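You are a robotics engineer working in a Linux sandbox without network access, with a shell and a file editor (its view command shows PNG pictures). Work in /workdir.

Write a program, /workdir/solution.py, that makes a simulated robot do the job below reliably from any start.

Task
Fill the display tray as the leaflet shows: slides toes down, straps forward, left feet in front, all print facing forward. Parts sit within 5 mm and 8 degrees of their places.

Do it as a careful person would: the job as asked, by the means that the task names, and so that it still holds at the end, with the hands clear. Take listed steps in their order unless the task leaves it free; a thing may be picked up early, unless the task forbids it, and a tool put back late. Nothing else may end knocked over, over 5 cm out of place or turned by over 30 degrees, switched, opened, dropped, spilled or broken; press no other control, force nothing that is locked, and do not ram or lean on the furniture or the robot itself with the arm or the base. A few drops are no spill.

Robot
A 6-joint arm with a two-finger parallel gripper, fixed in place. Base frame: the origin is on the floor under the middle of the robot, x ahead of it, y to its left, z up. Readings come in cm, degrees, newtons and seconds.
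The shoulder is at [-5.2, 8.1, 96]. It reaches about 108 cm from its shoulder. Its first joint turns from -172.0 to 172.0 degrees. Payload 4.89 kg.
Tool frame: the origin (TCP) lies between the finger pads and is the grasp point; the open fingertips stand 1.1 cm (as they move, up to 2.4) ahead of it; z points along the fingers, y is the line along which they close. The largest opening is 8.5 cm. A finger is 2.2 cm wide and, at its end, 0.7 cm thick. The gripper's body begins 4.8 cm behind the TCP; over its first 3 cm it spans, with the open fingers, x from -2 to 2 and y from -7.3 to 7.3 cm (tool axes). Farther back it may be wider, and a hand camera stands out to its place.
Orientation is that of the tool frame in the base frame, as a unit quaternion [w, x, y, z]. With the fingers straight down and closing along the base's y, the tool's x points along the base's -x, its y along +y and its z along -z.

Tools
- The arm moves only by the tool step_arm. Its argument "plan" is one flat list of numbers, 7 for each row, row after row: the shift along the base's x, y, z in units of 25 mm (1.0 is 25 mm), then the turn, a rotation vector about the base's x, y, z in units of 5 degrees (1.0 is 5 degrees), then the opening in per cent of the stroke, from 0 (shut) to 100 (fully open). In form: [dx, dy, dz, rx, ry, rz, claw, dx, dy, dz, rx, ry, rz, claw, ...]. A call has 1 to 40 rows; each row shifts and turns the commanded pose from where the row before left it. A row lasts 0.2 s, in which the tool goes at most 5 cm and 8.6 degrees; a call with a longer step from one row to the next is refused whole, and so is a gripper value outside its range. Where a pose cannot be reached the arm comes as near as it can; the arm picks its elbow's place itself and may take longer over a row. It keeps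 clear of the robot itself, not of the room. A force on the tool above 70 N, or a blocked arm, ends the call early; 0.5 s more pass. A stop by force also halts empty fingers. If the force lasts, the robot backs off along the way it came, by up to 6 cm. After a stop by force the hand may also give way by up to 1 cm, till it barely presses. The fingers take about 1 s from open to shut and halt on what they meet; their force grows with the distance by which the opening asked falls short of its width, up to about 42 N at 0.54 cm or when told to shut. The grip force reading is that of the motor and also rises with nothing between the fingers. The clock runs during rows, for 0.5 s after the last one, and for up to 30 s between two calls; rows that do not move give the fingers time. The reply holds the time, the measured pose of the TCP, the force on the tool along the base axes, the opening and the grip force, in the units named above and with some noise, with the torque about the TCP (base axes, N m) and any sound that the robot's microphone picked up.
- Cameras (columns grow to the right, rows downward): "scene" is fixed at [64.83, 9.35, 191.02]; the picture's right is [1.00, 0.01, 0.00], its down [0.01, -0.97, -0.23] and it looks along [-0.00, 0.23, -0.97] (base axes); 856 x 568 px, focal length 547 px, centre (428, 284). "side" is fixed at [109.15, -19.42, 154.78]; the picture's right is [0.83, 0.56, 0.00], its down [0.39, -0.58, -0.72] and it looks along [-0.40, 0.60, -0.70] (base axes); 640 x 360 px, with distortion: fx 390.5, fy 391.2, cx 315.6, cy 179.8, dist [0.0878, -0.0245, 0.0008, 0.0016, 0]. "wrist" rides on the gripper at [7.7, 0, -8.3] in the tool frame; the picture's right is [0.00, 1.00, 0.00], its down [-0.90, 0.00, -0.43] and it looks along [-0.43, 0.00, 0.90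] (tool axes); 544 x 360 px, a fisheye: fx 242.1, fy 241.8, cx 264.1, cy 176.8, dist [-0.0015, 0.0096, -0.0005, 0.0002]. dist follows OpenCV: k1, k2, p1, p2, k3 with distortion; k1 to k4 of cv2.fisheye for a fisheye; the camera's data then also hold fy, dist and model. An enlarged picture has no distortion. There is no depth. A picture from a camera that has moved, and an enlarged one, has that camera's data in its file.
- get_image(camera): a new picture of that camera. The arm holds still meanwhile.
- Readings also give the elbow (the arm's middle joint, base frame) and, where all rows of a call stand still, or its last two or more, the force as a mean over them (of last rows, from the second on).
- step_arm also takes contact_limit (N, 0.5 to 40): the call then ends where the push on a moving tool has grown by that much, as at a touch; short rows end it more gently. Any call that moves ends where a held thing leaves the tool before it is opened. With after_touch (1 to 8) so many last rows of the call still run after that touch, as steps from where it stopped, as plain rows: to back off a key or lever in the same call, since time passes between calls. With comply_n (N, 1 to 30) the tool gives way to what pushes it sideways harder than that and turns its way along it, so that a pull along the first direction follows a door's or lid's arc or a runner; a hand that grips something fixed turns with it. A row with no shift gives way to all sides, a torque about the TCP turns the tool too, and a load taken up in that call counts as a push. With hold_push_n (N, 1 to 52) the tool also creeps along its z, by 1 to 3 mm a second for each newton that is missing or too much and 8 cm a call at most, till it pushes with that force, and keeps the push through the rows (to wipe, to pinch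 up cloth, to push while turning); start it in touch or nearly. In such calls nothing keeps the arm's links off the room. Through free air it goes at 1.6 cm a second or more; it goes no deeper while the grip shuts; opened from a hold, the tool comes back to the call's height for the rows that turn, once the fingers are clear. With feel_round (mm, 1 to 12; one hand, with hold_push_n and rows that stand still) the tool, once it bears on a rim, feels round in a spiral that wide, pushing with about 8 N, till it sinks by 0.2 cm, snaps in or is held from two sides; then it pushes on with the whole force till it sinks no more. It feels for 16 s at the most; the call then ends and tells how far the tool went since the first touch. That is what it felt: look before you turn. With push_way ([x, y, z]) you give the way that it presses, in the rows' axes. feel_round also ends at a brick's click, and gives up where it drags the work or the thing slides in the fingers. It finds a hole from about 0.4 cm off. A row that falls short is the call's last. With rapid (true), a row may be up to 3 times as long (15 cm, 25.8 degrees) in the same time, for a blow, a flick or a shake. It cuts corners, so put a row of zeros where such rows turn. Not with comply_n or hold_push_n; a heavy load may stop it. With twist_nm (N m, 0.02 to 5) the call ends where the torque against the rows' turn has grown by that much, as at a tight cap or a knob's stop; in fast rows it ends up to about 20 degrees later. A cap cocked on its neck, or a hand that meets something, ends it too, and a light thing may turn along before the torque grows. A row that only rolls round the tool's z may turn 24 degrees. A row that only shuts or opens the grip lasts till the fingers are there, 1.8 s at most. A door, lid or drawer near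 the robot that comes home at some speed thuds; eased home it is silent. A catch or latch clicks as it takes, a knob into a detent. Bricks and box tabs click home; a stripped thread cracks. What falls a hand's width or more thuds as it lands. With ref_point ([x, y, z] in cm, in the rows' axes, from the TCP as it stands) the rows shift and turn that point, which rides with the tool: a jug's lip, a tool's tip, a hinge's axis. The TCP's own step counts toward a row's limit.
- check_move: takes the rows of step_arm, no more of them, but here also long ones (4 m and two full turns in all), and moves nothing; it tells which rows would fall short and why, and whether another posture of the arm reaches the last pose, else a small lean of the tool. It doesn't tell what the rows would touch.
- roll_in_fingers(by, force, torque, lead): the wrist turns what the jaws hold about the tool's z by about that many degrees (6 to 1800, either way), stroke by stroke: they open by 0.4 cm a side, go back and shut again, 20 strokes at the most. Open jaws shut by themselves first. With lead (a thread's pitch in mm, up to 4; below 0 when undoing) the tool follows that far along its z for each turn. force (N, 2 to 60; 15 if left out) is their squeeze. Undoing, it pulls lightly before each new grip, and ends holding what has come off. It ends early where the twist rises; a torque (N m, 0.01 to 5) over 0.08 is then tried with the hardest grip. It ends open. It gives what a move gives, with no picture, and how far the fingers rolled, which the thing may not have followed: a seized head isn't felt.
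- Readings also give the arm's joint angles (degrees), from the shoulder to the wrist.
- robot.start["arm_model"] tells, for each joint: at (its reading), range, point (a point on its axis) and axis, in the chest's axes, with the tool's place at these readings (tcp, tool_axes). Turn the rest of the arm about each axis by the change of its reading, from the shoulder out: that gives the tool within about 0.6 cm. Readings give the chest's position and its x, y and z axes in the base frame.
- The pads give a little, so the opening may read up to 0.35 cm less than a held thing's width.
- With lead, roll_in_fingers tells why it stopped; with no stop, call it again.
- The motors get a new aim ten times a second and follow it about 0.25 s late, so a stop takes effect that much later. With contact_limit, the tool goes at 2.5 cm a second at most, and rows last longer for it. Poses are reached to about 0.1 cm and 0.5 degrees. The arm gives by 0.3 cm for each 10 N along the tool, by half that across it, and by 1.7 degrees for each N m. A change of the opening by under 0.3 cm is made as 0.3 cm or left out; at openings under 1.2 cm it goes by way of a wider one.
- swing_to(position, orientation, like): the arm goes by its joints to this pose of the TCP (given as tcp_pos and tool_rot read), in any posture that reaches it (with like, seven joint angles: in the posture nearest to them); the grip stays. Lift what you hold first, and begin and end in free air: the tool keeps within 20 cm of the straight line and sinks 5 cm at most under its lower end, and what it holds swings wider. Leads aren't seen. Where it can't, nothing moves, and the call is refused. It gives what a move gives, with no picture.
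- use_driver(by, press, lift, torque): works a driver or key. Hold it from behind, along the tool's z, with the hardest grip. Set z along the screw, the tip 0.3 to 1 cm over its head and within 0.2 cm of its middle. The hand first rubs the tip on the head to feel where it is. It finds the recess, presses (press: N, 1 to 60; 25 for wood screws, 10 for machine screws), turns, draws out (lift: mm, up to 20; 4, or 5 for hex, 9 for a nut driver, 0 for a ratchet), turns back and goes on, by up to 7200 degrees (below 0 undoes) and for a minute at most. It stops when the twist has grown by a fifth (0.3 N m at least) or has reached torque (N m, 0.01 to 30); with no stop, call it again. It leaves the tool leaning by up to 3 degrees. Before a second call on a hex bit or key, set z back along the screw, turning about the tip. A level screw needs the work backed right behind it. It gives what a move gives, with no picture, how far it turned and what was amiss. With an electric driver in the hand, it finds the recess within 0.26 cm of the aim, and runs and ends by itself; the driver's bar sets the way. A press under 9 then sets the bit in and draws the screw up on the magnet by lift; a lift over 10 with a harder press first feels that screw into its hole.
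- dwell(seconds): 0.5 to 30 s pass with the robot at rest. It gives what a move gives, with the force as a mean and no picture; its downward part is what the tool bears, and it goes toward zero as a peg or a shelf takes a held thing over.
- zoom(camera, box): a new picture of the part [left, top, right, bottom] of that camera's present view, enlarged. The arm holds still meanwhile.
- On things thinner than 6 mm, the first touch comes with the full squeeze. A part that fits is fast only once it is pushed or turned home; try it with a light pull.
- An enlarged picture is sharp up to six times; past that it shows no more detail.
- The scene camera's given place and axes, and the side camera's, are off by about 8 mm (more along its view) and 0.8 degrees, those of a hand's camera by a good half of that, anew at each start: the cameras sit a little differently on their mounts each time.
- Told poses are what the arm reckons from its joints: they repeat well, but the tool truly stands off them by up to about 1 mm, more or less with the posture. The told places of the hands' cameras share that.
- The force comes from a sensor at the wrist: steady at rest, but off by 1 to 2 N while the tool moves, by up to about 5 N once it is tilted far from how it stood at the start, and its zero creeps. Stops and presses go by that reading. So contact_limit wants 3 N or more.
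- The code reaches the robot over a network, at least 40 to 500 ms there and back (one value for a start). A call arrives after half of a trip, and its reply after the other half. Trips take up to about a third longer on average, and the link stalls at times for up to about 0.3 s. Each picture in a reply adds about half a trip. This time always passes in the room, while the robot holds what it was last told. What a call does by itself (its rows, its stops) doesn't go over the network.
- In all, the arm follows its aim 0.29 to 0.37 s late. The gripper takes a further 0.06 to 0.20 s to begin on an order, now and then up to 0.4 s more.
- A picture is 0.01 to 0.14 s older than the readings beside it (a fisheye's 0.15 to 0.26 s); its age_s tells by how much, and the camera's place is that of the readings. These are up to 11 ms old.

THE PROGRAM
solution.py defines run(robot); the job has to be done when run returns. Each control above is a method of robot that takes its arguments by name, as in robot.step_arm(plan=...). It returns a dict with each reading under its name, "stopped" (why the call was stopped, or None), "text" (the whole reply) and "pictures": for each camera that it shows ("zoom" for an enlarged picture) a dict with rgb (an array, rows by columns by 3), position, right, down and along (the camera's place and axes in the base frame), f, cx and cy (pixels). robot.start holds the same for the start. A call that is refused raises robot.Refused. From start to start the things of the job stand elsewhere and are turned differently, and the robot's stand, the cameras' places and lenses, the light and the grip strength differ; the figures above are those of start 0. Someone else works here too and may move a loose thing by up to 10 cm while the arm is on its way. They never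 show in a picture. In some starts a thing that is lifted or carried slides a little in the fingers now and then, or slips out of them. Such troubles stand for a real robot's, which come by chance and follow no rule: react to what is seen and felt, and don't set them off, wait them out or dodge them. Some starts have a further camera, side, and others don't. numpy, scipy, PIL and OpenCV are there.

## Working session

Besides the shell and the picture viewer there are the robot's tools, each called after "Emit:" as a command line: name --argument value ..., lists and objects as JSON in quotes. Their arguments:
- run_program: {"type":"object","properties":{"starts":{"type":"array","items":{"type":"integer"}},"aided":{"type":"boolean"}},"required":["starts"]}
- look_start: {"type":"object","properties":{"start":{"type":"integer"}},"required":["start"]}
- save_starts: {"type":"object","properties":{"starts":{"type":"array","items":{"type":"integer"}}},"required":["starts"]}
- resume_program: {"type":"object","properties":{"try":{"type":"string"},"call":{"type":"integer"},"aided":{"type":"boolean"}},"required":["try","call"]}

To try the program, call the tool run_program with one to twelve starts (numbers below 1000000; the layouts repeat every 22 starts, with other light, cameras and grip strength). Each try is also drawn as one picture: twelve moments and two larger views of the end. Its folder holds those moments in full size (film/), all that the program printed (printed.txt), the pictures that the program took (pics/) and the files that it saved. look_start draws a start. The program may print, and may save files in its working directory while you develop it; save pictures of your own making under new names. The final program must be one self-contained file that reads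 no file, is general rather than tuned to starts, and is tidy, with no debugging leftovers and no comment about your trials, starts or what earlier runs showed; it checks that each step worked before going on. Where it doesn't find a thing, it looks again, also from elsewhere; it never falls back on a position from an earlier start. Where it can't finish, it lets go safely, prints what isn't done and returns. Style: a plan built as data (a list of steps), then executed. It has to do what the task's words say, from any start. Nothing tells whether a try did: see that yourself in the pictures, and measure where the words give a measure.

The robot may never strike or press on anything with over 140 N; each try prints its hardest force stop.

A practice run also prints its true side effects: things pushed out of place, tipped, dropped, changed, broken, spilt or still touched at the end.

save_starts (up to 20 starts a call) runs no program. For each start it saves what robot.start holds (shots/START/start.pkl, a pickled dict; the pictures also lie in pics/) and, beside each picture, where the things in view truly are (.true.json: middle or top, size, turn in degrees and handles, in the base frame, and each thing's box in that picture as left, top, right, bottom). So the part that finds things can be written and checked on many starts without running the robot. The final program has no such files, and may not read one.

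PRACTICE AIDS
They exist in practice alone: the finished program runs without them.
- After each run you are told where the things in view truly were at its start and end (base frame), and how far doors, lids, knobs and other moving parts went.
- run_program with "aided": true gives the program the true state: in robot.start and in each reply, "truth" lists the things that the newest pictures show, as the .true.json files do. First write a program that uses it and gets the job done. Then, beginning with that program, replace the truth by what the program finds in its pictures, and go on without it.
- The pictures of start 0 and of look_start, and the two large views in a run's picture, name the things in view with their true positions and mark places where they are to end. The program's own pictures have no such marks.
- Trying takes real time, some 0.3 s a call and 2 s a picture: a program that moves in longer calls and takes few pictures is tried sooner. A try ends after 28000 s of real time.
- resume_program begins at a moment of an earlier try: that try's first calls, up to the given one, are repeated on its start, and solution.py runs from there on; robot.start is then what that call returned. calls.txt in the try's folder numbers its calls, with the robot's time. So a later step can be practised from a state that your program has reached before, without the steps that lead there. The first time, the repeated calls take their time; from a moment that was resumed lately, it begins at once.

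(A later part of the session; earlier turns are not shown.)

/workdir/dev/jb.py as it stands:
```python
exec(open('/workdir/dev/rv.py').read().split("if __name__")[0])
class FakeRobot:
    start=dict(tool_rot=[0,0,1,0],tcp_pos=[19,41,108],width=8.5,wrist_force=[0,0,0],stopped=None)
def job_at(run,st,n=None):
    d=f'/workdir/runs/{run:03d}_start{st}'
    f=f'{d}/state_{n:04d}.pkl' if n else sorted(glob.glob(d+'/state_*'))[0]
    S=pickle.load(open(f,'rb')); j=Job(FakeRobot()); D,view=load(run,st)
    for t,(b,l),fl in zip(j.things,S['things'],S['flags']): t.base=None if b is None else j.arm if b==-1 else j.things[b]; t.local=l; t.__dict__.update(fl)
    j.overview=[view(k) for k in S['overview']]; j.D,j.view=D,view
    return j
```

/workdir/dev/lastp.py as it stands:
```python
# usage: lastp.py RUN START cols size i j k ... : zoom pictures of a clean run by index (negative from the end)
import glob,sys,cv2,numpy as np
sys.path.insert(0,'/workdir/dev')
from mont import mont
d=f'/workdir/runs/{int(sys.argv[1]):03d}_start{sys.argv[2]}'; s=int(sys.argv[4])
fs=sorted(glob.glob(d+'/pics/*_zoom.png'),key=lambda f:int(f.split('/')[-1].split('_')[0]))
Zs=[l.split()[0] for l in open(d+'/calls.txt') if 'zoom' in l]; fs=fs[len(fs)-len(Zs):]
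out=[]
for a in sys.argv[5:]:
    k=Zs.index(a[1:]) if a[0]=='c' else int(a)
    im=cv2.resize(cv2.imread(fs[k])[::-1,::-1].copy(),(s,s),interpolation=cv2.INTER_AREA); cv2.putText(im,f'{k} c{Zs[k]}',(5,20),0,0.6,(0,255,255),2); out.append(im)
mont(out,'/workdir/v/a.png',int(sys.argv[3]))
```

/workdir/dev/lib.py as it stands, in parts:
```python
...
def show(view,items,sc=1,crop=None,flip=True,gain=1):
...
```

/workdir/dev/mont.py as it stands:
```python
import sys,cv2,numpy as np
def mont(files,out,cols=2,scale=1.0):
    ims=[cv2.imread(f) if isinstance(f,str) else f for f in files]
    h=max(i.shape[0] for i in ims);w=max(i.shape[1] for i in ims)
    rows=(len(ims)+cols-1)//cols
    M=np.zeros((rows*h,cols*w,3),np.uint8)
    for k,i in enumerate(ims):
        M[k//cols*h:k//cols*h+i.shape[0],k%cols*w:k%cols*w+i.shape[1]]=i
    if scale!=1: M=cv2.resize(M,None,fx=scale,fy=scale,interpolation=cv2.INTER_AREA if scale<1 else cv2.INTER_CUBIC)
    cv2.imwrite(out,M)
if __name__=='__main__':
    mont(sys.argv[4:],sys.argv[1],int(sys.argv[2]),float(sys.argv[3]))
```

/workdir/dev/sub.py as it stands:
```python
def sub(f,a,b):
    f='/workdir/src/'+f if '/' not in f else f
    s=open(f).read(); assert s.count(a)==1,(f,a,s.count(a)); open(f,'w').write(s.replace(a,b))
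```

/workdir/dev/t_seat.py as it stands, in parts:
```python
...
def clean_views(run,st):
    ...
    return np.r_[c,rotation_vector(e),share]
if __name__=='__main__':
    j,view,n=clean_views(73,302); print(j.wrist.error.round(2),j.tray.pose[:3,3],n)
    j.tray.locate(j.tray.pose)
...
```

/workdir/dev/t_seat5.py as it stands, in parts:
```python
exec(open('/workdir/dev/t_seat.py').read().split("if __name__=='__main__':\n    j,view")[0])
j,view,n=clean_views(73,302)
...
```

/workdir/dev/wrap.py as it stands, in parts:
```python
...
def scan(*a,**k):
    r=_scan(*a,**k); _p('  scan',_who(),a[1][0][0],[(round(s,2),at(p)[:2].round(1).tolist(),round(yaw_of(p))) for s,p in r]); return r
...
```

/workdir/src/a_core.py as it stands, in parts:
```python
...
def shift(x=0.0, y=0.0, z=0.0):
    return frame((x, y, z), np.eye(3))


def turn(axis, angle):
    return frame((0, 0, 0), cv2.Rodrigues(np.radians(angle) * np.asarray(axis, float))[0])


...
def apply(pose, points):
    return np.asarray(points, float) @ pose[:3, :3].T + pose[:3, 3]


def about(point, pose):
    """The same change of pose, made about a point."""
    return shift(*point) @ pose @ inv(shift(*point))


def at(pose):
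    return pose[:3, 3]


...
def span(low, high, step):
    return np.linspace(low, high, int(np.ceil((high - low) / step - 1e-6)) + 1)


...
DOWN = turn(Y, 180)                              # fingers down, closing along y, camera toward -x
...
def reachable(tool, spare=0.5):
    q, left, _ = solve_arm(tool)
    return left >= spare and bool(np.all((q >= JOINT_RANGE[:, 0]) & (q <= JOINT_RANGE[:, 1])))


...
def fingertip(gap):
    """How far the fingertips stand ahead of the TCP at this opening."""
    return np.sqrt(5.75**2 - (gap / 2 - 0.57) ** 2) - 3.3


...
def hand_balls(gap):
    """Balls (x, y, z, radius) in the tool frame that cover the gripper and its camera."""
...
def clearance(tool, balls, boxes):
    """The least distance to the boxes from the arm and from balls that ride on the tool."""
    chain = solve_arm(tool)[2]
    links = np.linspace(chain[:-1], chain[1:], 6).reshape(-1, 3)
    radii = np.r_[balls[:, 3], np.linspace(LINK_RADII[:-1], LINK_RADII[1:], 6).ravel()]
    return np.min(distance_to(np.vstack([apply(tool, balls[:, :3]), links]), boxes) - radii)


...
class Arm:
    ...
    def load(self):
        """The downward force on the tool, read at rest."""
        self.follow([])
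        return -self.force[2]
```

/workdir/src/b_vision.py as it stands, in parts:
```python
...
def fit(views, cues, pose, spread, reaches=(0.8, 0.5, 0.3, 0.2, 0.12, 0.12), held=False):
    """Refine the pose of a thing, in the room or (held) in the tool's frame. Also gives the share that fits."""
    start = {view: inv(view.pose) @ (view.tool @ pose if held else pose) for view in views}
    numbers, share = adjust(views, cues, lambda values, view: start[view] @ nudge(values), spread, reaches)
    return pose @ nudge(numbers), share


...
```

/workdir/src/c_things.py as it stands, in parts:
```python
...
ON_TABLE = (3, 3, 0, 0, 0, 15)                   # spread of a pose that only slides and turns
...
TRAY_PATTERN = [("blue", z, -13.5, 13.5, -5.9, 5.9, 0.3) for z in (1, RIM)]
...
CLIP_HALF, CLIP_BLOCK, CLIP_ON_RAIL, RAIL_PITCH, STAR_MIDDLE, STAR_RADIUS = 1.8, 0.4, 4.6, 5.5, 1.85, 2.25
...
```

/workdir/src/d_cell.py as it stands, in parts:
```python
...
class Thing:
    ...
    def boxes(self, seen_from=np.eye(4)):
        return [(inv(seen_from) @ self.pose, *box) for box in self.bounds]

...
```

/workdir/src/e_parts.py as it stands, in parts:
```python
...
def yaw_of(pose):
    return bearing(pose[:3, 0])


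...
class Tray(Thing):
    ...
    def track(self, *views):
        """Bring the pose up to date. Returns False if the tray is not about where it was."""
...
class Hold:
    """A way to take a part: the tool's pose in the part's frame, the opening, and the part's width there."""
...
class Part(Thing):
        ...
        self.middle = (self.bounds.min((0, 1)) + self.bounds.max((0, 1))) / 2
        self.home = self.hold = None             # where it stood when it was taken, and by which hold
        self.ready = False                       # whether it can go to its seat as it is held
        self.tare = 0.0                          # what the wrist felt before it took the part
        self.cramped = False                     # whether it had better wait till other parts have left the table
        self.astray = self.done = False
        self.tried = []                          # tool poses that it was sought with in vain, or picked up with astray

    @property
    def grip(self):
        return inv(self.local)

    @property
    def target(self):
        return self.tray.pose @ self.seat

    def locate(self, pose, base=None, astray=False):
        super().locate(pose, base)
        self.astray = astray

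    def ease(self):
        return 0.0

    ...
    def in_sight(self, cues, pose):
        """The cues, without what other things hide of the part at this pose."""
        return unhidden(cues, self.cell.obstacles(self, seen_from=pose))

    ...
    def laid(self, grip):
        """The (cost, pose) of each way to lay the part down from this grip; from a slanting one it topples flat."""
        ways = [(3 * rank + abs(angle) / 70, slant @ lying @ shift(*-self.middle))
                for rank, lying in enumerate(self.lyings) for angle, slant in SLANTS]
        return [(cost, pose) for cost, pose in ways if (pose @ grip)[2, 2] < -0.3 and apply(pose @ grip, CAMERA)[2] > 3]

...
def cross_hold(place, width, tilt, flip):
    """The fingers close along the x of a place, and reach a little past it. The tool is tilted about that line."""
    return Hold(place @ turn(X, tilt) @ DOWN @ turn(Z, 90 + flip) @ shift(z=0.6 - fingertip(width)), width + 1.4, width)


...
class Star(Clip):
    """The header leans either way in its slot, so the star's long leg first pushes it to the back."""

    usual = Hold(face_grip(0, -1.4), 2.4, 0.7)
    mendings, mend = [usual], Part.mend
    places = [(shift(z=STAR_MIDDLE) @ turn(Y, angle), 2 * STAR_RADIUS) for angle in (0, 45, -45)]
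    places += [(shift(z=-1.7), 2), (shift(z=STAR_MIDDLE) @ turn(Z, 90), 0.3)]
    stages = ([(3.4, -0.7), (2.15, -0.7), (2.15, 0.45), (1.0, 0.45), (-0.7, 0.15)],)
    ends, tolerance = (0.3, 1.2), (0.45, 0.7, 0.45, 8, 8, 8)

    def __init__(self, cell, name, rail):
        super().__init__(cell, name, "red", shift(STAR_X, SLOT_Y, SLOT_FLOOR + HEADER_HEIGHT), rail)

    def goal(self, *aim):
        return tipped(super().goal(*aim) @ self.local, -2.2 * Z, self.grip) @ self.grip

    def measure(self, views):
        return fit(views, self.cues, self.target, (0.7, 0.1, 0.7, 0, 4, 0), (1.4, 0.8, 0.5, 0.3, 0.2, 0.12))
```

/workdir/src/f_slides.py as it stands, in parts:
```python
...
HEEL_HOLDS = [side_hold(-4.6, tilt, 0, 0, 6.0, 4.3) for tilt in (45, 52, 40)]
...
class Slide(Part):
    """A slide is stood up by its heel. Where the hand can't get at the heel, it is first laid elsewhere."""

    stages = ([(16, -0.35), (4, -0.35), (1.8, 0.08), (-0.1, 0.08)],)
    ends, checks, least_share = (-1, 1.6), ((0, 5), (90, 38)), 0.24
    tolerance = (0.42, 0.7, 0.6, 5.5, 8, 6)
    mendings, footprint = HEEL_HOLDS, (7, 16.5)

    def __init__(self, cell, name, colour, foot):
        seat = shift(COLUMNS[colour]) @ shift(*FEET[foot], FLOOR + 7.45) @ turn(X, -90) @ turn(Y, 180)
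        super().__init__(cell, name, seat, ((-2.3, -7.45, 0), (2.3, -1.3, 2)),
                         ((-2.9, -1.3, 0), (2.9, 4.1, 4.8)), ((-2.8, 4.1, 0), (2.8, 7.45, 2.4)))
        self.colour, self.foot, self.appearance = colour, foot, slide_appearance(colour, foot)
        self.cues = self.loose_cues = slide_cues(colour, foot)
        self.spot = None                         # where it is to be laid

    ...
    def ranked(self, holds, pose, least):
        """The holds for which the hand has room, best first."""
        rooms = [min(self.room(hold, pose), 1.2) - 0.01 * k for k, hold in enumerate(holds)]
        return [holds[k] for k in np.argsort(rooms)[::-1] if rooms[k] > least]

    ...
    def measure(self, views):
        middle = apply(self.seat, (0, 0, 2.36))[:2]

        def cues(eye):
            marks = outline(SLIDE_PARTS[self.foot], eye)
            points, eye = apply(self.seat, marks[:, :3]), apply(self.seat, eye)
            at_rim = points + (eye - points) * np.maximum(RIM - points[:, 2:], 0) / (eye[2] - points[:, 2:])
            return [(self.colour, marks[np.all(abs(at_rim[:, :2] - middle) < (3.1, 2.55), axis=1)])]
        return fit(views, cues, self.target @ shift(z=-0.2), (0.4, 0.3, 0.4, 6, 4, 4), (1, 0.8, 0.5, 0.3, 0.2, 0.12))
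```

View /workdir/v/a.png

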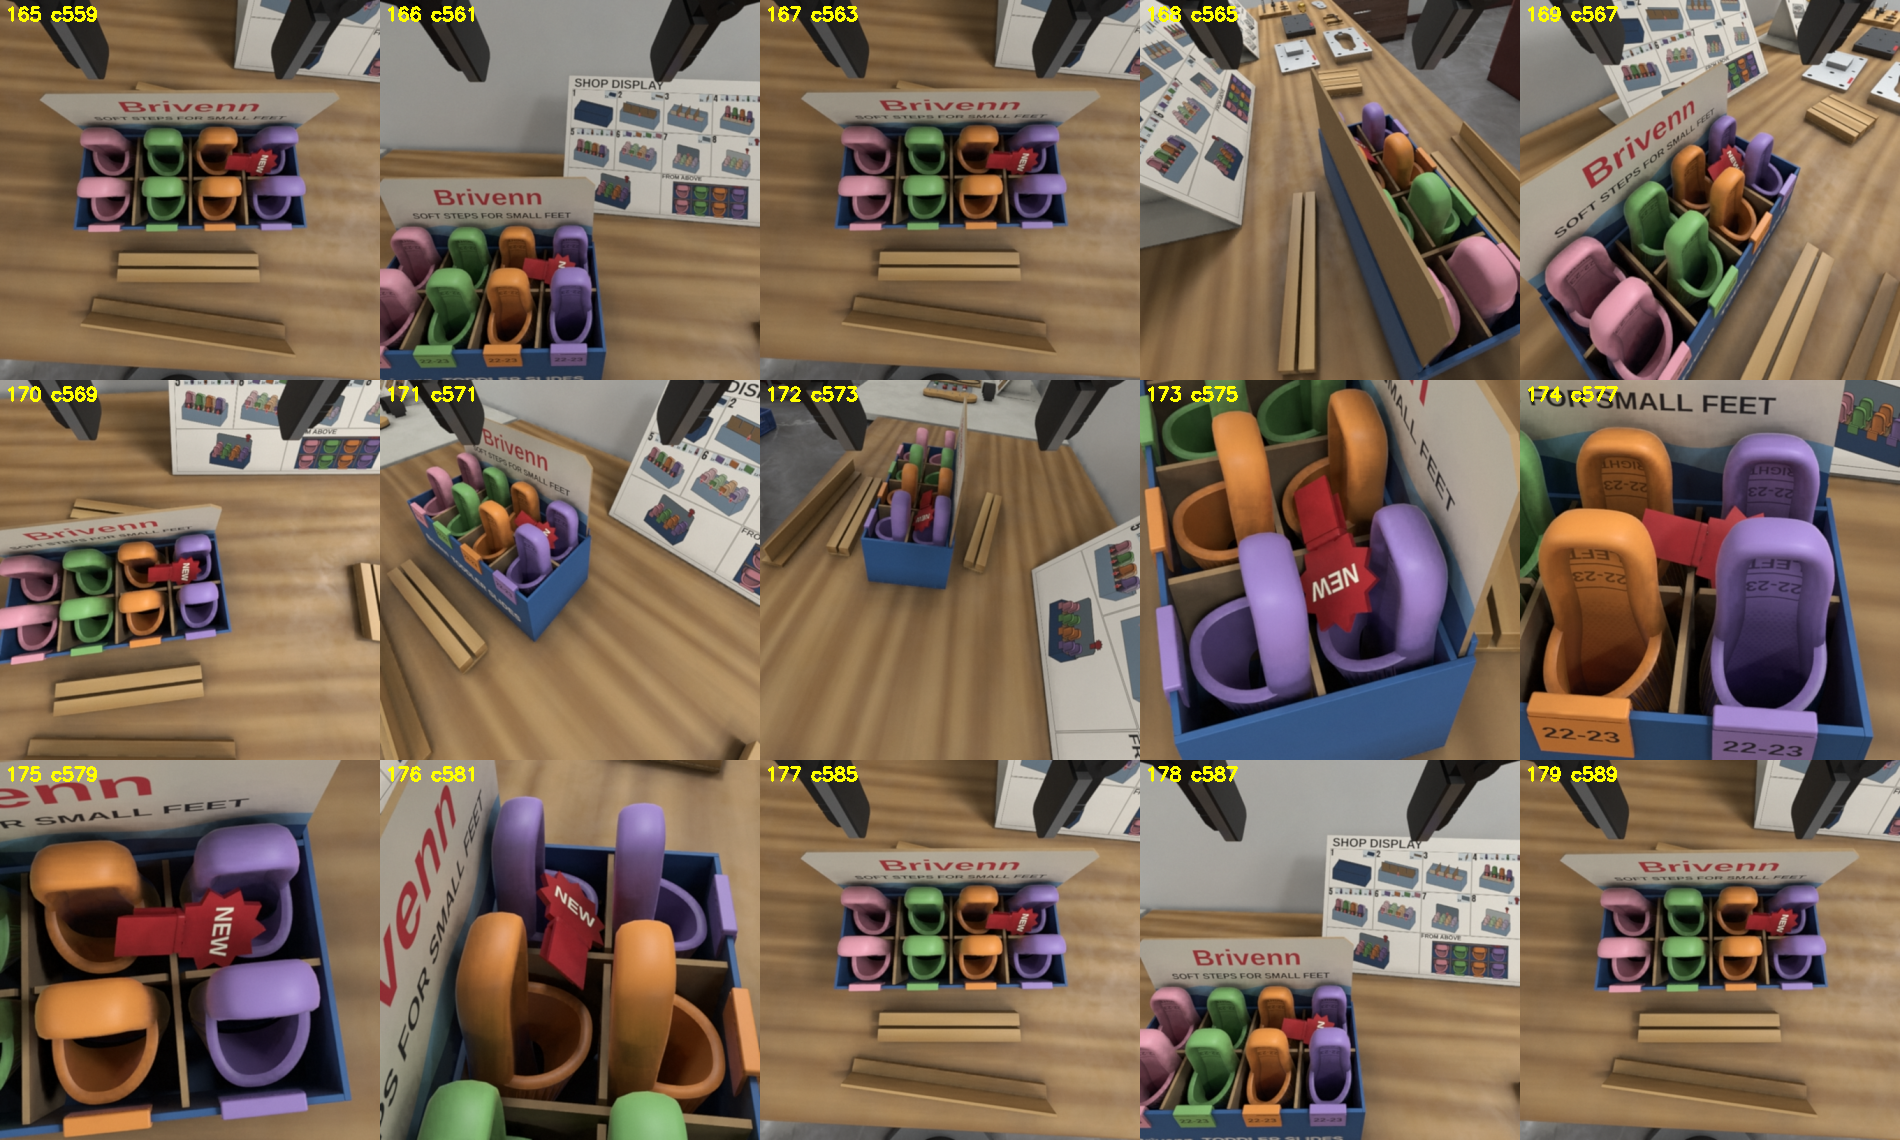

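```bash
cd /workdir; awk '$1>520 && $1<560 {printf "%s %s %s %s| ", $1,$2,$4,$5}' runs/073_start309/calls.txt; echo; python3 dev/lastp.py 73 309 4 470 157 158 159 160 161 162 163 164
```

```text
521 1200.8 step_arm | 522 1202.2 step_arm | 523 1203.5 step_arm | 524 1206.2 step_arm | 525 1206.4 zoom | 526 1208.0 step_arm | 527 1209.5 step_arm | 528 1210.8 step_arm | 529 1212.2 step_arm | 530 1215.4 step_arm | 531 1216.8 step_arm | 532 1218.7 step_arm | 533 1222.3 step_arm | 534 1222.5 zoom | 535 1226.0 step_arm | 536 1226.2 zoom | 537 1229.8 step_arm | 538 1230.0 zoom | 539 1235.4 step_arm | 540 1235.5 zoom | 541 1241.8 step_arm | 542 1241.9 zoom | 543 1245.3 step_arm | 544 1246.6 step_arm | 545 1248.8 step_arm | 546 1250.8 step_arm | 547 1254.2 step_arm | 548 1254.4 zoom | 549 1254.7 zoom | 550 1256.4 step_arm | 551 1257.8 step_arm | 552 1259.1 step_arm | 553 1260.5 step_arm | 554 1262.9 step_arm | 555 1264.0 step_arm | 556 1265.6 step_arm | 557 1269.1 step_arm | 558 1272.9 step_arm | 559 1273.1 zoom | 
```

View /workdir/v/a.png

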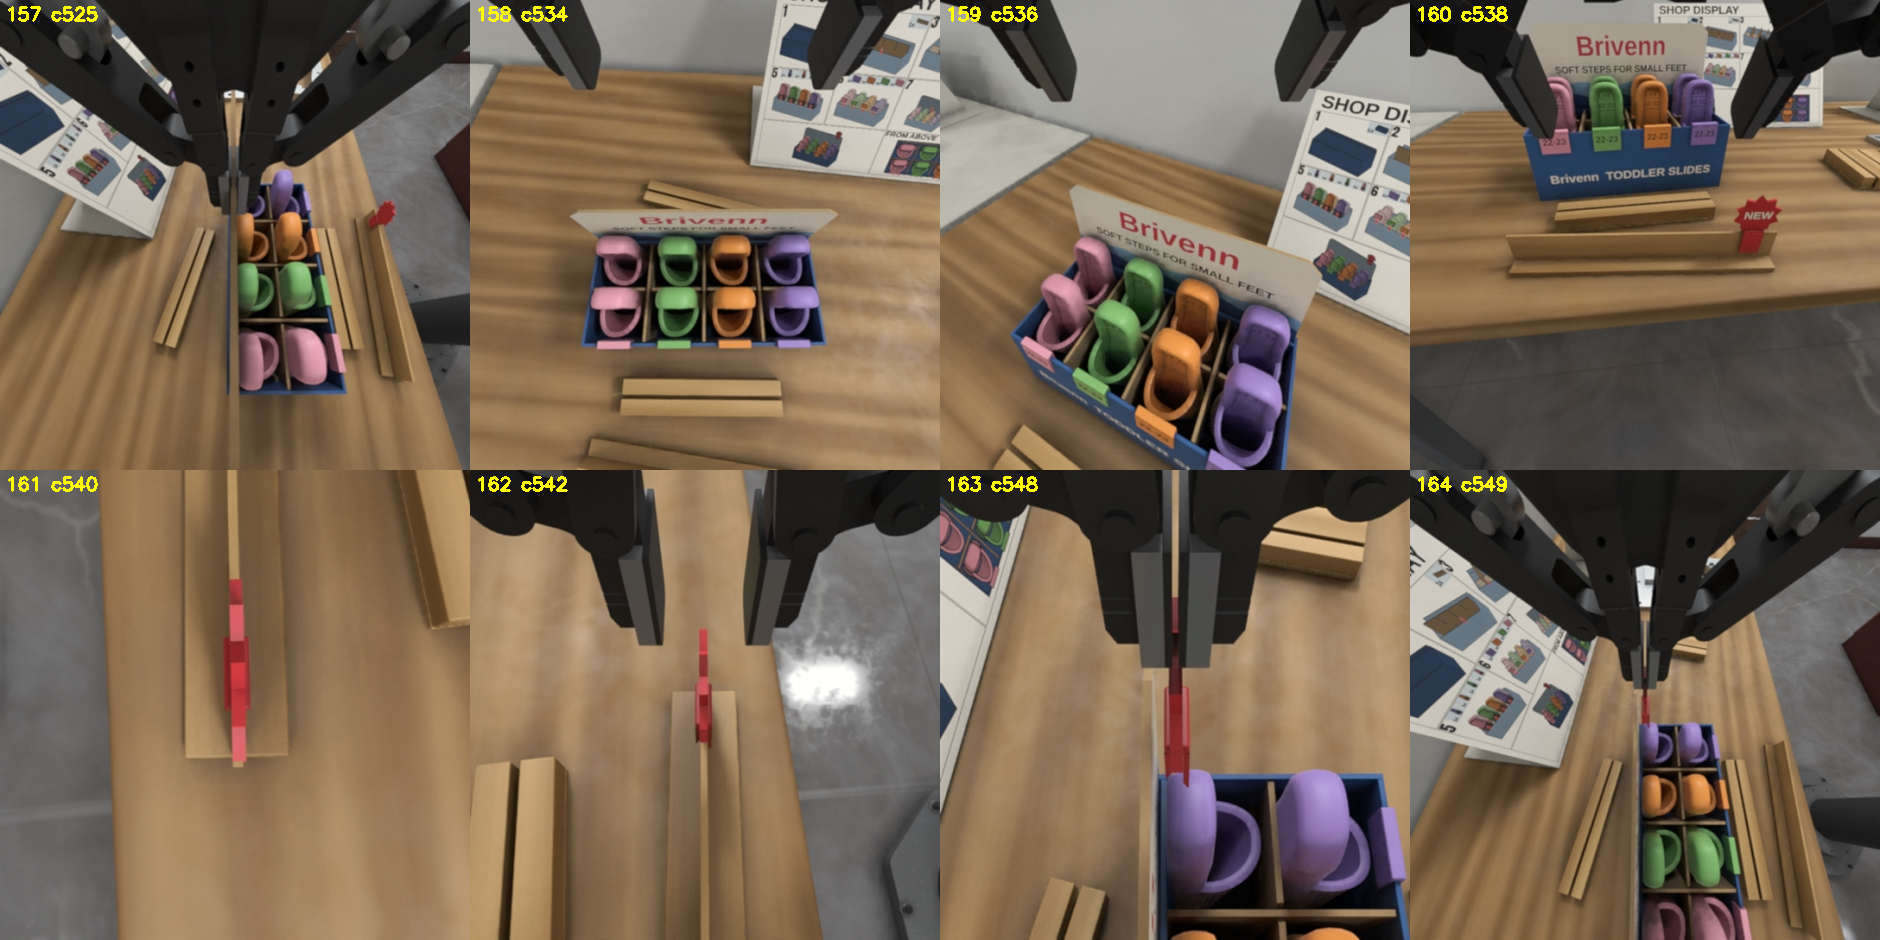

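```bash
cd /workdir; sed -n 150,257p src/c_things.py; sed -n 178,254p src/a_core.py
```

```text
    return cues


def divider_pattern(half, rows=(0,)):
    height, share = STAND + DIVIDER_HEIGHT, 1 / len(rows)
    patches = [(-half, half, -0.1, 0.1, 1), (-half, half, -0.7, -0.4, -0.5), (-half, half, 0.4, 0.7, -0.5),
               (-half - 2, -half - 0.4, -0.1, 0.1, -0.15), (half + 0.4, half + 2, -0.1, 0.1, -0.15)]
    return [("line", height, x0, x1, y + y0, y + y1, weight * share)
            for y in rows for x0, x1, y0, y1, weight in patches]


HEADER_PATTERN = [("red", 14.2, -6, 6, -0.3, 0.3, 1.2), ("blue", 5.5, -12.5, 12.5, -0.3, 0.3, 0.2),
                  ("blue", 7.2, -12.5, 12.5, -0.3, 0.3, 0.3)]
HEADER_PATTERN += [("grey", z, -12.5, 12.5, -0.2, 0.2, 0.2) for z in (9.9, 12.3, 16.3)]
HEADER_PATTERN += [(name, z, x - 0.5, x + 0.5, -0.3, 0.3, weight) for side in (-1, 1) for name, z, x, weight in
                   (("blue", 7.2, side * 12.4, 0.1), ("blue", 7.2, side * 14, -0.1), ("red", 14.2, side * 8.3, -0.3))]


def wave(height, swing, crest, period):
    x = np.arange(-12.8, 13, 0.4)
    points = np.c_[x, np.full_like(x, -0.15), height + swing * np.cos(2 * np.pi * (x - crest) / period)]
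    way = unit(np.gradient(points, axis=0))
    return np.c_[points, way, np.cross(way, Y)]


HEADER_FRONT = [("grey", grid([-11.5, -9, 9, 11.5], [0], [-1.4, -4, -6.8])),
                ("blue", grid([-12, -7, -2.3, 2.3, 7, 12], [0], [-11, -15.2]))]
HEADER_TOP = strip(-X * 11.8, X * 11.8, Y)
HEADER_WAVES = np.vstack([wave(-8.15, 0.4, 2.2, 8.87), wave(-9.7, 0.3, 5.0, 6.65)])
HEADER_LOGO = np.vstack([edge((-6.6, -0.15, -1.9), (-6.6, -0.15, -4), -X, 0.15),
                         edge((6.65, -0.15, -2.9), (6.65, -0.15, -4), X, 0.15)])


def header_print(eye):
    return [("hues", HEADER_WAVES), ("red", HEADER_LOGO)] if eye[1] < -3.5 else []


def header_cues(eye):
    sides = card_ends(HEADER, eye, -1.3, -10.5)
    return [("hues", np.vstack([HEADER_TOP, sides[sides[:, 2] < -1.4]]))] + header_print(eye)


# The origin of a clip, and of the star, is the top of the block that joins its legs.
CLIP_HALF, CLIP_BLOCK, CLIP_ON_RAIL, RAIL_PITCH, STAR_MIDDLE, STAR_RADIUS = 1.8, 0.4, 4.6, 5.5, 1.85, 2.25


def clip_body(half):
    return np.array([(x, y, z) for x in (-half, half) for y, z in ((-0.35, 0), (0.35, 0), (0.35, -2.2), (-0.35, -3))])


STAR_PARTS = [clip_body(1.0)] + [
    np.array([(r * np.sin(np.radians(a)), y, STAR_MIDDLE + r * np.cos(np.radians(a))) for y in (-0.15, 0.15)
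              for r, a in ((0, 0), (1.75, k - 18), (STAR_RADIUS, k), (1.75, k + 18))]) for k in range(0, 360, 36)]


def clip_parts(colour):
    return STAR_PARTS if colour == "red" else [clip_body(CLIP_HALF)]


def clip_cues(colour):
    return lambda eye: [(colour, outline(clip_parts(colour), eye, 0.12))]


def clip_appearance(colour):
    body, *rays = clip_parts(colour)
    inside, beside = ([body.mean(0) + share * (body - body.mean(0)) for share in shares] for shares in
                      ((0.9, 0.5), ((1.5, 1, 0.6), (1.5, 1, 1.5))))
    if rays:
        ring = np.array([ray[2] for ray in rays]) * (1, 0, 1) - STAR_MIDDLE * Z
        inside.append(0.8 * ring + STAR_MIDDLE * Z)
        beside = [beside[0], 1.3 * ring[ring[:, 2] > -1] + STAR_MIDDLE * Z]
    return Appearance([(colour, np.vstack(inside))], [(colour, np.vstack(beside))])


FRONT, BACK = 1, -1


def clip_pattern(colour, side=FRONT):
    half, top, leg = 1.0 if colour == "red" else CLIP_HALF, CLIP_ON_RAIL, 2.4 if side == FRONT else 1.5
    pattern = [(top - 0.3, 0.2 - half, half - 0.2, -0.2, 0.2, 0.5),
               (top - leg, 0.2 - half, half - 0.2, -0.4, -0.2, 0.5), (top - 4, -half, half, -0.9, -0.4, -0.3)]
    pattern += [(top - 1.5, x - 0.5, x + 0.5, -0.3, 0.1, -0.25) for x in (-half - 0.9, half + 0.9)]
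    if colour == "red":
        pattern += [(top + 3.0, -1, 1, -0.1, 0.1, 0.3), (top + 0.8, -1.5, 1.5, -0.1, 0.1, 0.3)]
    pattern += [(top + (4.6 if colour == "red" else 0), -half, half, 0.9, 1.8, -0.3)]
    return [(colour, z, x0, x1, *sorted((side * y0, side * y1)), weight) for z, x0, x1, y0, y1, weight in pattern]


# The edges of the gap that a seated clip makes in the blue of the wall.
CLIP_GAP = np.vstack([edge((-1.7, -0.35, -3), (1.7, -0.35, -3), Z, 0.12)]
                     + [edge((side * CLIP_HALF, -0.35, -0.7), (side * CLIP_HALF, -0.35, -2.9), -side * X, 0.12)
                        for side in (-1, 1)])

# The leaflet leans back from the middle of its lower edge.
LEAFLET_BOUNDS = [((-22.5, 0.55 * z - 0.5, 0), (22.5, 24, z + 4)) for z in range(0, 25, 4)]
LEAFLET_PATTERN = [("wood", 0, -21, 21, -2.5, -0.5, 1), ("grey", 0, -21, 21, 0.5, 2.5, 1),
                   ("grey", 0, -30, -22.5, 0.5, 2.5, -0.7), ("grey", 0, -21, -17, 0.5, 2.5, 0.4),
                   ("wood", 9, -20, 20, 4, 6, -1), ("blue", 9, -20, 20, 4, 12, 2)]

# Steel plates for another job lie beyond the rack. The origin is the middle of their left edge.
PLATES_BOUNDS = ((-0.5, -24, 0), (30, 24, 2.8))
PLATES_PATTERN = [("grey", 2, 0.5, 3, -14, 14, 1), ("grey", 2, -3.5, -1, -14, 14, -1.3)]

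# What the leaflet shows, in the tray's frame.
COLUMNS = {"pink": -1.5 * COLUMN, "green": -0.5 * COLUMN, "orange": 0.5 * COLUMN, "purple": 1.5 * COLUMN}
SHORT_SIDES = {"left": -1, "middle": 0, "right": 1}
FEET = {"right": (-0.08, 4.82), "left": (0.08, -0.75)}  # where the soles stand in a column: left feet in front
SLOT_Y, SLOT_FLOOR, STAR_X = 5.6, 5.6, 10.1
    links = np.linspace(chain[:-1], chain[1:], 6).reshape(-1, 3)
    radii = np.r_[balls[:, 3], np.linspace(LINK_RADII[:-1], LINK_RADII[1:], 6).ravel()]
    return np.min(distance_to(np.vstack([apply(tool, balls[:, :3]), links]), boxes) - radii)


def straight(start, goal, step=4.0, angle=6.0):
    """Poses along the straight line, the goal included."""
    rotation = rotation_vector(goal @ inv(start))
    count = int(max(1, np.ceil(norm(at(goal) - at(start)) / step), np.ceil(norm(rotation) / angle)))
    return [frame(at(start) + t * (at(goal) - at(start)), (turn(rotation, t) @ start)[:3, :3])
            for t in np.arange(1, count + 1) / count]


def sweep_round(start, goal):
    """Poses along an arc round the robot, on which the wrist's joints turn evenly."""
    def polar(tool):
        offset = at(tool) - SHOULDER
        return np.r_[bearing(offset), norm(offset[:2]), offset[2], solve_arm(tool)[0]]

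    a, b = polar(start), polar(goal)
    change = abs(b - a)
    turning = change[3] + abs((b - a)[4:7] @ (1, 1, -1)) + change[7] + change[8]
    count = int(max(1, change[0] / 3, norm(change[1:3]) / 3.5, turning / 8) + 1)
    stations = np.linspace(a, b, count + 1)[1:-1]
    return [drawn_in(frame(SHOULDER + s[1] * heading(s[0]) + s[2] * Z, tool_axes(s[3:]))) for s in stations] + [goal]


class Arm:
    """Moves the tool and keeps the newest readings."""

    def __init__(self, robot):
        self.robot = robot
        self._read(robot.start)
        self.gap = min(self.width, STROKE)

    def _read(self, reply):
        w, x, y, z = reply["tool_rot"]
        self.pose = frame(reply["tcp_pos"], Rotation.from_quat([x, y, z, w]).as_matrix())
        self.width = reply["width"]
        self.force = np.array(reply.get("mean force", reply["wrist_force"]), float)
        self.stopped = reply["stopped"]

    def follow(self, poses, touch=None):
        """Go through the poses and come to rest. Returns False if a touch or a stop ended the move early."""
        rows, last = [], self.pose
        for pose in poses:
            for part in straight(last, pose, 4.8, 8.4):
                rows.append((np.r_[(at(part) - at(last)) / 2.5, rotation_vector(part @ inv(last)) / 5], part))
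                last = part
        rows += [(np.zeros(6), last)] * 2
        options = {"contact_limit": float(touch)} if touch else {}
        for first in range(0, len(rows), 40):
            batch = rows[first:first + 40]
            plan = [float(value) for row, _ in batch for value in (*row, 100 * self.gap / STROKE)]
            self._read(self.robot.step_arm(plan=plan, **options))
            if self.gap == 0 and self.width < 0.15:
                raise EmptyHand("it is not in the fingers")
            if self.stopped or norm(at(self.pose) - at(batch[-1][1])) > 0.7:
                return False
        return True

    def settle(self, goal):
        """Go to a pose close by, and take out the error that the readings show."""
        for _ in range(4):
            if norm(at(self.pose) - at(goal)) < 0.04 and norm(rotation_vector(goal @ inv(self.pose))) < 0.25:
                break
            self.follow(straight(self.pose, goal, 1.5))

    def grip(self, gap):
        self.gap = float(np.clip(gap, 0, STROKE))
        self.follow([])
        return self.width

    def load(self):
        """The downward force on the tool, read at rest."""
        self.follow([])
        return -self.force[2]
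```

```bash
cd /workdir; cat dev/d_any.py; cat dev/mkm.py; cat dev/mk.sh
```

```text
TRIES=4
def drive(j):
    j.overview=j.look_round()
    j.busy_with=next((p for p in j.parts.values() if p.astray or p.base is j.arm),None)
    print(j.persist(Job.install,["pink right slide","orange right slide"]))
# usage: mkm.py driver.py RUN:START:N ... [+module]  -> solution.py that restores whichever state matches the clock
import sys,base64,subprocess,pickle
drv=sys.argv[1]; mods=[a[1:] for a in sys.argv[2:] if a[0]=='+']; SS={}
for a in sys.argv[2:]:
    if a[0]=='+': continue
    run,st,n=a.split(':'); d=f'/workdir/runs/{int(run):03d}_start{st}'
    t=[float(l.split()[1]) for l in open(d+'/calls.txt') if l.split()[0]==n][0]
    SS[t]=base64.b64encode(open(f'{d}/state_{int(n):04d}.pkl','rb').read())
subprocess.run(['sh','/workdir/dev/mk.sh','wrap',*mods],check=True)
src=open('/workdir/dev/mkres.py').read().split("write(f'''")[1].split("'''+open")[0].replace('{{','{').replace('}}','}')
src=src.replace("S=_pk.loads(_b64.b64decode({base64.b64encode(S)!r}))",f"SS={SS!r}; S=_pk.loads(_b64.b64decode(SS[min(SS,key=lambda t:abs(t-robot.start['clock']))]))")
open('/workdir/solution.py','a').write(src+open(drv).read()); print(list(SS))
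cd /workdir; cat src/[a-z]_*.py > solution.py; [ -n "$1" ] && sed -i 's/except Exception as error/except Trouble as error/' solution.py; for f in "$@"; do cat dev/$f.py >> solution.py; done; python3 -c "import ast;ast.parse(open('solution.py').read())"
```

```bash
cd /workdir; cat > dev/t_star.py <<'EOF'
exec(open('/workdir/dev/t_seat.py').read().split("if __name__=='__main__':\n    j,view")[0])
j,view,n=clean_views(73,309); j.unknown.locate(None)
vs=[view(k) for k in (165,166,167)]
_,p=scan(vs,TRAY_PATTERN,at(j.tray.pose),22,yaw_of(j.tray.pose)+np.arange(-46,47,2),.3)[0]; j.tray.locate(fit(vs,tray_outline,p,ON_TABLE,(1.5,1,.6))[0]); print(j.tray.track(*vs))
s=j.parts['star']
for p in j.parts.values():
    if p is not s: p.locate(p.target,j.tray)
vs=[view(k) for k in (173,174,175,176)]
guess=j.tray.pose@shift(7.8,1.4,10.4)@turn(Z,-90)@turn(X,-105)
pose,share=fit(vs,s.in_sight(s.loose_cues,guess),guess,(1,1,1,8,8,8)); print(share,(inv(j.tray.pose)@pose).round(2))
s.locate(pose,astray=True)
pickle.dump((j.wrist.error,j.wrist.gain,j.tray.pose,pose),open('/workdir/dev/s309.pkl','wb'))
mont([show(v,[(s.cues,pose)],1,None) for v in vs],'/workdir/v/a.png',4)
def table(places):
  for k,(place,w) in enumerate(places):
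    res=[]
    for tilt,flip in product(range(0,360,15),(0,180)):
        h=cross_hold(place,w,tilt,flip); h.gap=min(h.gap,8.4); tool=pose@h.pose
        if tool[2,2]>-.25 or not reachable(tool): continue
        way=[(p,h.gap) for p in (tool,tool@shift(z=-2.5),tool@shift(z=-5))]+[(tool,g) for g in span(w,h.gap,.8)[:-1]]
        r=min((clearance(p,hand_balls(g),t.boxes()),getattr(t,'name',type(t).__name__)) for p,g in way for t in j.things if t.local is not None and t is not s)
        res.append((round(r[0],2),r[1],tilt,flip,bool(s.laid(h.pose))))
    print(k,w,sorted(res,reverse=True)[:3])
table(s.places+[(shift(z=0.55)@turn(Y,90),7.1),(shift(z=-2.3),2),(shift(z=STAR_MIDDLE)@turn(Y,65),4.5),(shift(z=STAR_MIDDLE)@turn(Y,-65),4.5)])
EOF
python3 dev/t_star.py
```

```text
True
0.4090909090909091 [[-0.03 -0.27  0.96  7.12]
 [-1.    0.02 -0.03  1.58]
 [-0.01 -0.96 -0.27 10.8 ]
 [ 0.    0.    0.    1.  ]]
0 4.5 [(np.float64(-1.67), 'header', 120, 180, True), (np.float64(-1.67), 'header', 120, 0, True), (np.float64(-1.69), 'header', 135, 180, True)]
1 4.5 [(np.float64(-1.33), 'purple right slide', 45, 180, True), (np.float64(-1.33), 'purple right slide', 45, 0, True), (np.float64(-1.61), 'purple right slide', 75, 180, True)]
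2 4.5 [(np.float64(-1.61), 'purple left slide', 150, 180, True), (np.float64(-1.61), 'purple left slide', 150, 0, True), (np.float64(-1.62), 'purple left slide', 135, 180, True)]
3 2 [(np.float64(-1.23), 'orange right slide', 90, 180, True), (np.float64(-1.23), 'orange right slide', 90, 0, True), (np.float64(-1.26), 'purple left slide', 75, 180, True)]
4 0.3 [(np.float64(-4.68), 'header', 195, 180, True), (np.float64(-4.68), 'header', 195, 0, True)]
5 7.1 [(np.float64(-0.14), 'purple right slide', 90, 0, True), (np.float64(-0.33), 'purple right slide', 75, 0, True), (np.float64(-1.04), 'purple left slide', 60, 180, True)]
6 2 [(np.float64(-1.26), 'orange right slide', 75, 180, True), (np.float64(-1.26), 'orange right slide', 75, 0, True), (np.float64(-1.51), 'orange right slide', 90, 180, True)]
7 4.5 [(np.float64(-0.82), 'purple left slide', 30, 180, True), (np.float64(-0.82), 'purple left slide', 30, 0, True), (np.float64(-0.86), 'purple right slide', 45, 180, True)]
8 4.5 [(np.float64(-0.59), 'purple left slide', 90, 180, True), (np.float64(-1.46), 'purple left slide', 105, 180, True), (np.float64(-1.46), 'purple left slide', 105, 0, True)]
```

View /workdir/v/a.png

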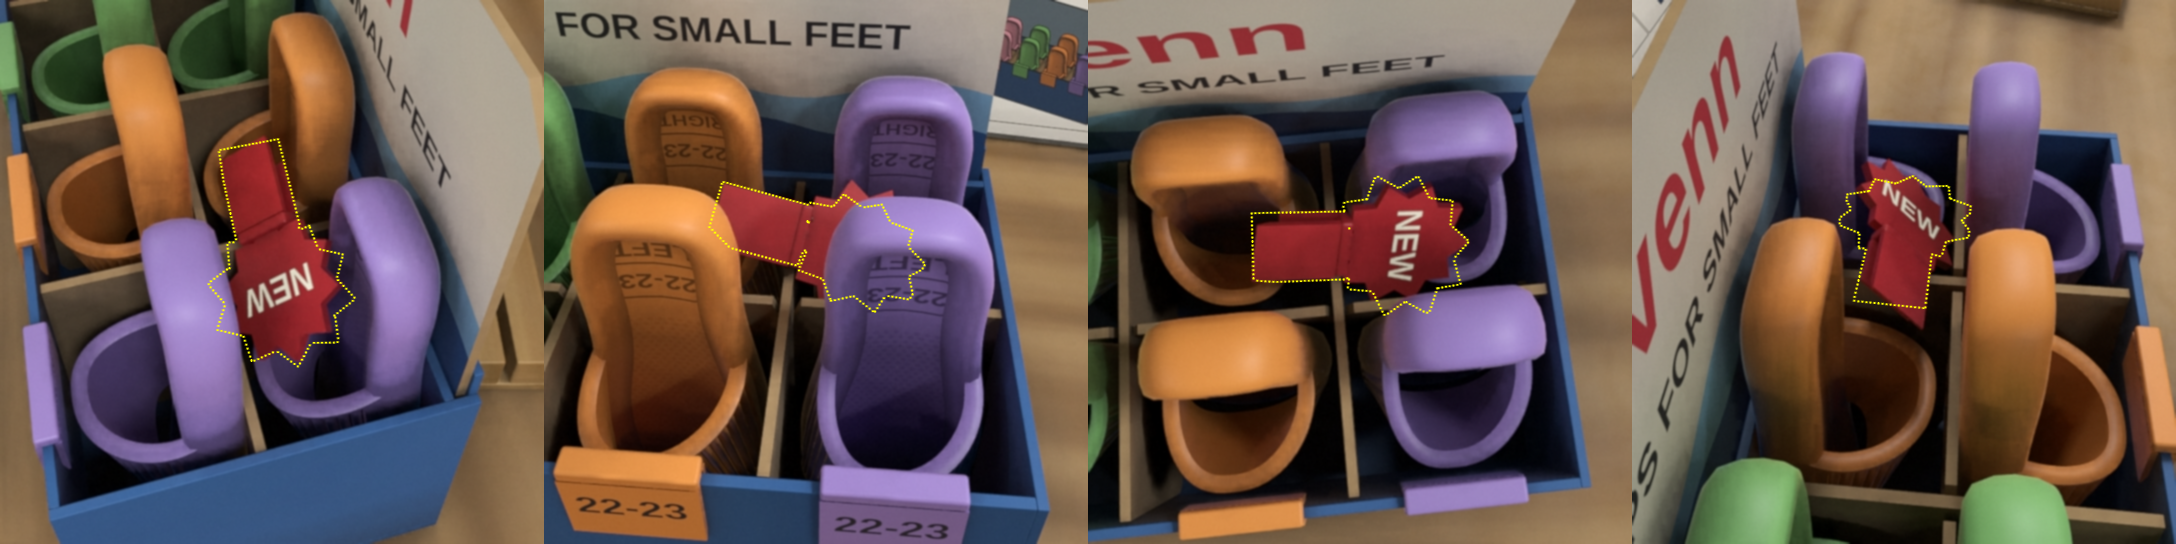

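```bash
cd /workdir; cat dev/mkres.py; python3 - <<'EOF'
exec(open('/workdir/dev/sub.py').read())
sub('e_parts.py','''    return Hold(place @ turn(X, tilt) @ DOWN @ turn(Z, 90 + flip) @ shift(z=0.6 - fingertip(width)), width + 1.4, width)
''','''    return Hold(place @ turn(X, tilt) @ DOWN @ turn(Z, 90 + flip) @ shift(z=0.6 - fingertip(width)), width + 1.4, width)
''')
sub('e_parts.py','''    places += [(shift(z=-1.7), 2), (shift(z=STAR_MIDDLE) @ turn(Z, 90), 0.3)]
''','''    places += [(shift(z=-1.7), 2), (shift(z=STAR_MIDDLE) @ turn(Z, 90), 0.3), (shift(z=0.55) @ turn(Y, 90), 7.1)]
''')
sub('f_slides.py','''    ends, checks, least_share = (-1, 1.6), ((0, 5), (90, 38)), 0.24
    tolerance = (0.42, 0.7, 0.6, 5.5, 8, 6)
    mendings, footprint = HEEL_HOLDS, (7, 16.5)
''','''    checks = ((-90, 38), (0, 5), (90, 38))
    ends, least_share, footprint = (-1, 1.6), 0.24, (7, 16.5)
    tolerance = (0.42, 0.7, 0.6, 5.5, 8, 6)
''')
sub('f_slides.py','''    def ease(self):
        if self.pose is None or self.cramped:''','''    @property
    def mendings(self):
        return self.ranked(HEEL_HOLDS, self.pose, -np.inf)

    def ease(self):
        if self.pose is None or self.cramped:''')
sub('f_slides.py','''        return fit(views, cues, self.target @ shift(z=-0.2), (0.4, 0.3, 0.4, 6, 4, 4), (1, 0.8, 0.5, 0.3, 0.2, 0.12))
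''','''
        def fitted(lean):
            start = self.target @ shift(z=-0.2) @ about((0, 5, 0), turn(Z, lean))
            return fit(views, cues, start, (0.4, 0.3, 0.4, 6, 4, 4), (1, 0.8, 0.5, 0.3, 0.2, 0.12))

        return max(map(fitted, (0, -6, 6)), key=share_of)

    def judge(self, views):
        """A slide that leans to one side shows it most at the heel."""
        pose, share = super().judge(views)
        self.done &= abs(apply(inv(self.target) @ pose, (0, -6.5, 1))[0]) < 0.9
        return pose, share
''')
EOF
cat > dev/t_seat6.py <<'EOF'
import pickle,numpy as np
np.set_printoptions(suppress=True,linewidth=200,precision=2)
S=pickle.load(open('/workdir/dev/seat_0.pkl','rb'))+pickle.load(open('/workdir/dev/seat_1.pkl','rb'))
S=[s for s in S if len(s['ks'])==3]
for s in S:
    E=s['R'][s['R'][:,6].argmax()]; heel=E[0]-np.radians(E[5])*6.5+np.radians(E[4])*1.36
    x0=E[0]+np.radians(E[4])*2.36
    if abs(heel)>.65 or abs(x0)>.38 or abs(E[5])>5.3 or abs(E[4])>6 or abs(E[3])>4.5 or E[6]<.3: print(s['run'],s['st'],s['name'],s['true'],s['tilt'],E,round(heel,2),round(x0,2))
EOF
python3 dev/t_seat6.py
```

```text
# usage: mkres.py RUN START N driver.py [extra dev modules]  -> solution.py that restores the job's state and calls drive(job)
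import sys,base64,subprocess,pickle
run,st,n,drv=sys.argv[1:5]
S=open(f'/workdir/runs/{int(run):03d}_start{st}/state_{int(n):04d}.pkl','rb').read()
lens=pickle.load(open('/workdir/shots/0/start.pkl','rb'))
subprocess.run(['sh','/workdir/dev/mk.sh','wrap',*sys.argv[5:]],check=True)
open('/workdir/solution.py','a').write(f'''

import base64 as _b64
def _restore(robot):
    S=_pk.loads(_b64.b64decode({base64.b64encode(S)!r}))
    st=dict(robot.start); st['pictures']={{**robot.get_image(camera='wrist')['pictures'],**robot.get_image(camera='scene')['pictures']}}; robot.start=st
    j=Job(robot)
    for t,(b,l),f in zip(j.things,S['things'],S['flags']):
        t.base=None if b is None else j.arm if b==-1 else j.things[b]; t.local=l; t.__dict__.update(f)
        if b==-1: t.hold=getattr(t,'usual',HEEL_HOLDS[0])
    j.wrist.error,j.wrist.gain=S['cam']; j.arm.gap=S['gap']
    return j
def _finish(job,first):
    for _, action, arguments in PLAN[first:]:
        if trouble := job.persist(action, arguments):
            job.give_up(); print('Stopped',trouble); return
    print('filled')
def _tr(j,key):
    j.snap(at(j.tray.pose)+10*Z,30)
    T=[t for t in _ST['tr'] if 'tray' in t['name']][0]; P=shift(*T['centre'][:2],TABLE)@turn(Z,T['yaw'])
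    return [(t['name'][:12],apply(inv(P),t['centre']).round(2).tolist(),t['tilt']) for t in _ST['tr'] if key in t['name']]
def _run(robot): drive(_restore(robot))
'''+open(drv).read())
57 167 green right slide [ 0.27 -0.08  0.05] 90 [-0.09 -0.13  0.01  1.25  1.45 -5.49  0.52] 0.56 -0.03
57 169 green left slide [0.02 0.2  0.05] 90 [ 0.04  0.02  0.16  2.65  4.68 -5.41  0.58] 0.77 0.24
62 186 green right slide [0.37 0.23 0.05] 90 [ 0.    0.06  0.17  3.03 -0.02 -5.38  0.52] 0.61 0.0
62 186 green left slide [-0.07  0.28  0.05] 90 [ 0.09  0.13  0.35  2.19  2.07 -5.56  0.43] 0.77 0.17
62 190 green left slide [0.02 0.2  0.05] 90 [-0.    0.    0.2   1.58 -6.71 -0.15  0.59] -0.14 -0.28
62 196 green right slide [0.43 0.18 0.05] 90 [ 0.15  0.02  0.19  3.04 -0.02 -4.7   0.57] 0.68 0.15
68 232 green right slide [ 0.37  0.09 -0.05] 92 [ 0.14 -0.26  0.06  2.52 -0.56 -4.64  0.48] 0.65 0.12
68 236 purple left slide [-0.11 -0.53  0.15] 72 [0.25 0.14 0.26 7.4  1.33 0.65 0.18] 0.21 0.31
68 257 pink right slide [0.28 0.3  0.05] 90 [0.4  0.05 0.32 2.44 1.6  0.55 0.56] 0.38 0.47
68 257 green right slide [0.27 0.26 0.05] 90 [ 0.17 -0.02  0.2   3.58  0.01 -4.76  0.54] 0.71 0.17
68 257 purple right slide [-0.16  0.15  0.05] 90 [ 0.2  -0.13  0.18  4.51 -0.36  0.7   0.53] 0.12 0.19
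```

```bash
cd /workdir; grep -n "purple left\|TROUBLE\|FINAL\|hunt \|best_hold\|mend" runs/068_start236/log.txt | cut -c1-210 | head -40; cat runs/068_start236/printed.txt
```

```text
222:[215 482s] TROUBLE ('it is not in the fingers',) follow<go
223:[216 483s] TROUBLE ('it is not in the fingers',) follow<grip
238:[240 541s]   hunt rescue<advance at [29.3  3.5  2.5] tilt 6 true 0 err [ 0.14  0.04 -0.15]
349:[338 804s] STEP purple left slide
358:[346 821s]    held purple left- centre err [ 0.05  0.15 -0.05] tilt err 1
360:[348 826s]    held purple left- centre err [ 0.14 -0.04 -0.05] tilt err 0
378:[359 852s]   sits advance<_ipart purple left slide True err [-0.09 -0.22  0.07 -0.51  1.23  0.8 ] true [10.26 -3.24  7.9 ] (180, 90)
515:[479 1105s]    truth purple left-fo [ 59.6  43.4  81.9 132.   90. ] from [ 59.4  43.2  81.9 132.   90. ]
524:[483 1114s]   lower push_back<mend left 0.04 off [-0.06 -0.01 -0.02  0.1   0.13  0.04] F [ 0.33 -0.14  0.49] w 0.32
525:[484 1116s]   push_back mend<advance mend
526:[486 1118s]    truth purple left-fo [ 59.1  43.   82.  130.   72. ] from [ 59.6  43.4  81.9 132.   90. ]
603:[537 1227s]   judge review<persist purple left slide False [-0.31  0.04 -0.12  7.4   1.33  0.65] 0.18
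616:[537 1227s] STEP purple left slide
621:[541 1240s]   sits advance<_ipart purple left slide False err [-0.09 -0.22  0.07 -0.51  1.23  0.8 ] true [10.17 -3.58  8.  ] (178, 72)
626:[545 1250s]   sits rescue<advance purple left slide False err [-0.11 -0.22  0.04 -0.51  1.22  0.8 ] true [10.19 -3.56  8.  ] (178, 72)
644:[581 1347s] TROUBLE ('it is not to be found',) hunt<rescue
653:[589 1372s]   sits rescue<advance purple left slide False err [-0.08 -0.22  0.07 -0.51  1.27  0.8 ] true [10.16 -3.59  8.  ] (178, 72)
672:[625 1468s] TROUBLE ('it is not to be found',) hunt<rescue
681:[633 1492s]   sits rescue<advance purple left slide False err [-0.07 -0.22  0.06 -0.51  1.28  0.8 ] true [10.15 -3.58  8.  ] (178, 72)
701:[669 1587s]   hunt rescue<advance at [10.5 -3.3  7.9] tilt 75 true 72 err [ 0.37 -0.02  0.25]
702:[669 1587s]   best_hold rescue<advance cost 0.38 gap 6.0 tip [ 0.2 -3.7  0.5] way [ 0.17  0.87 -0.47] world [ 0.04  0.31 -0.95] room 0.6
708:[682 1645s]    MOVED purple left-fo [ 66.7  33.6  76.4 -46.    0. ] from [ 59.1  43.   82.  130.   72. ]
718:[688 1662s]    held purple left- centre err [0.17 0.2  0.01] tilt err 1
720:[690 1670s]    held purple left- centre err [ 0.08 -0.04 -0.05] tilt err -1
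732:[701 1695s]   sits advance<_ipart purple left slide True err [ 0.04 -0.29 -0.03 -1.25  1.6   0.06] true [10.06 -2.99  7.8 ] (180, 92)
733:[701 1695s] FINAL +0.1+0.1/90 +0.1+0.1/90 +0.2+0.1/90 +0.1+0.1/90 -0.1+0.2/90 +0.1+0.1/90 -0.1+0.1/92 +0.0+0.1/90
The tray is filled.
```

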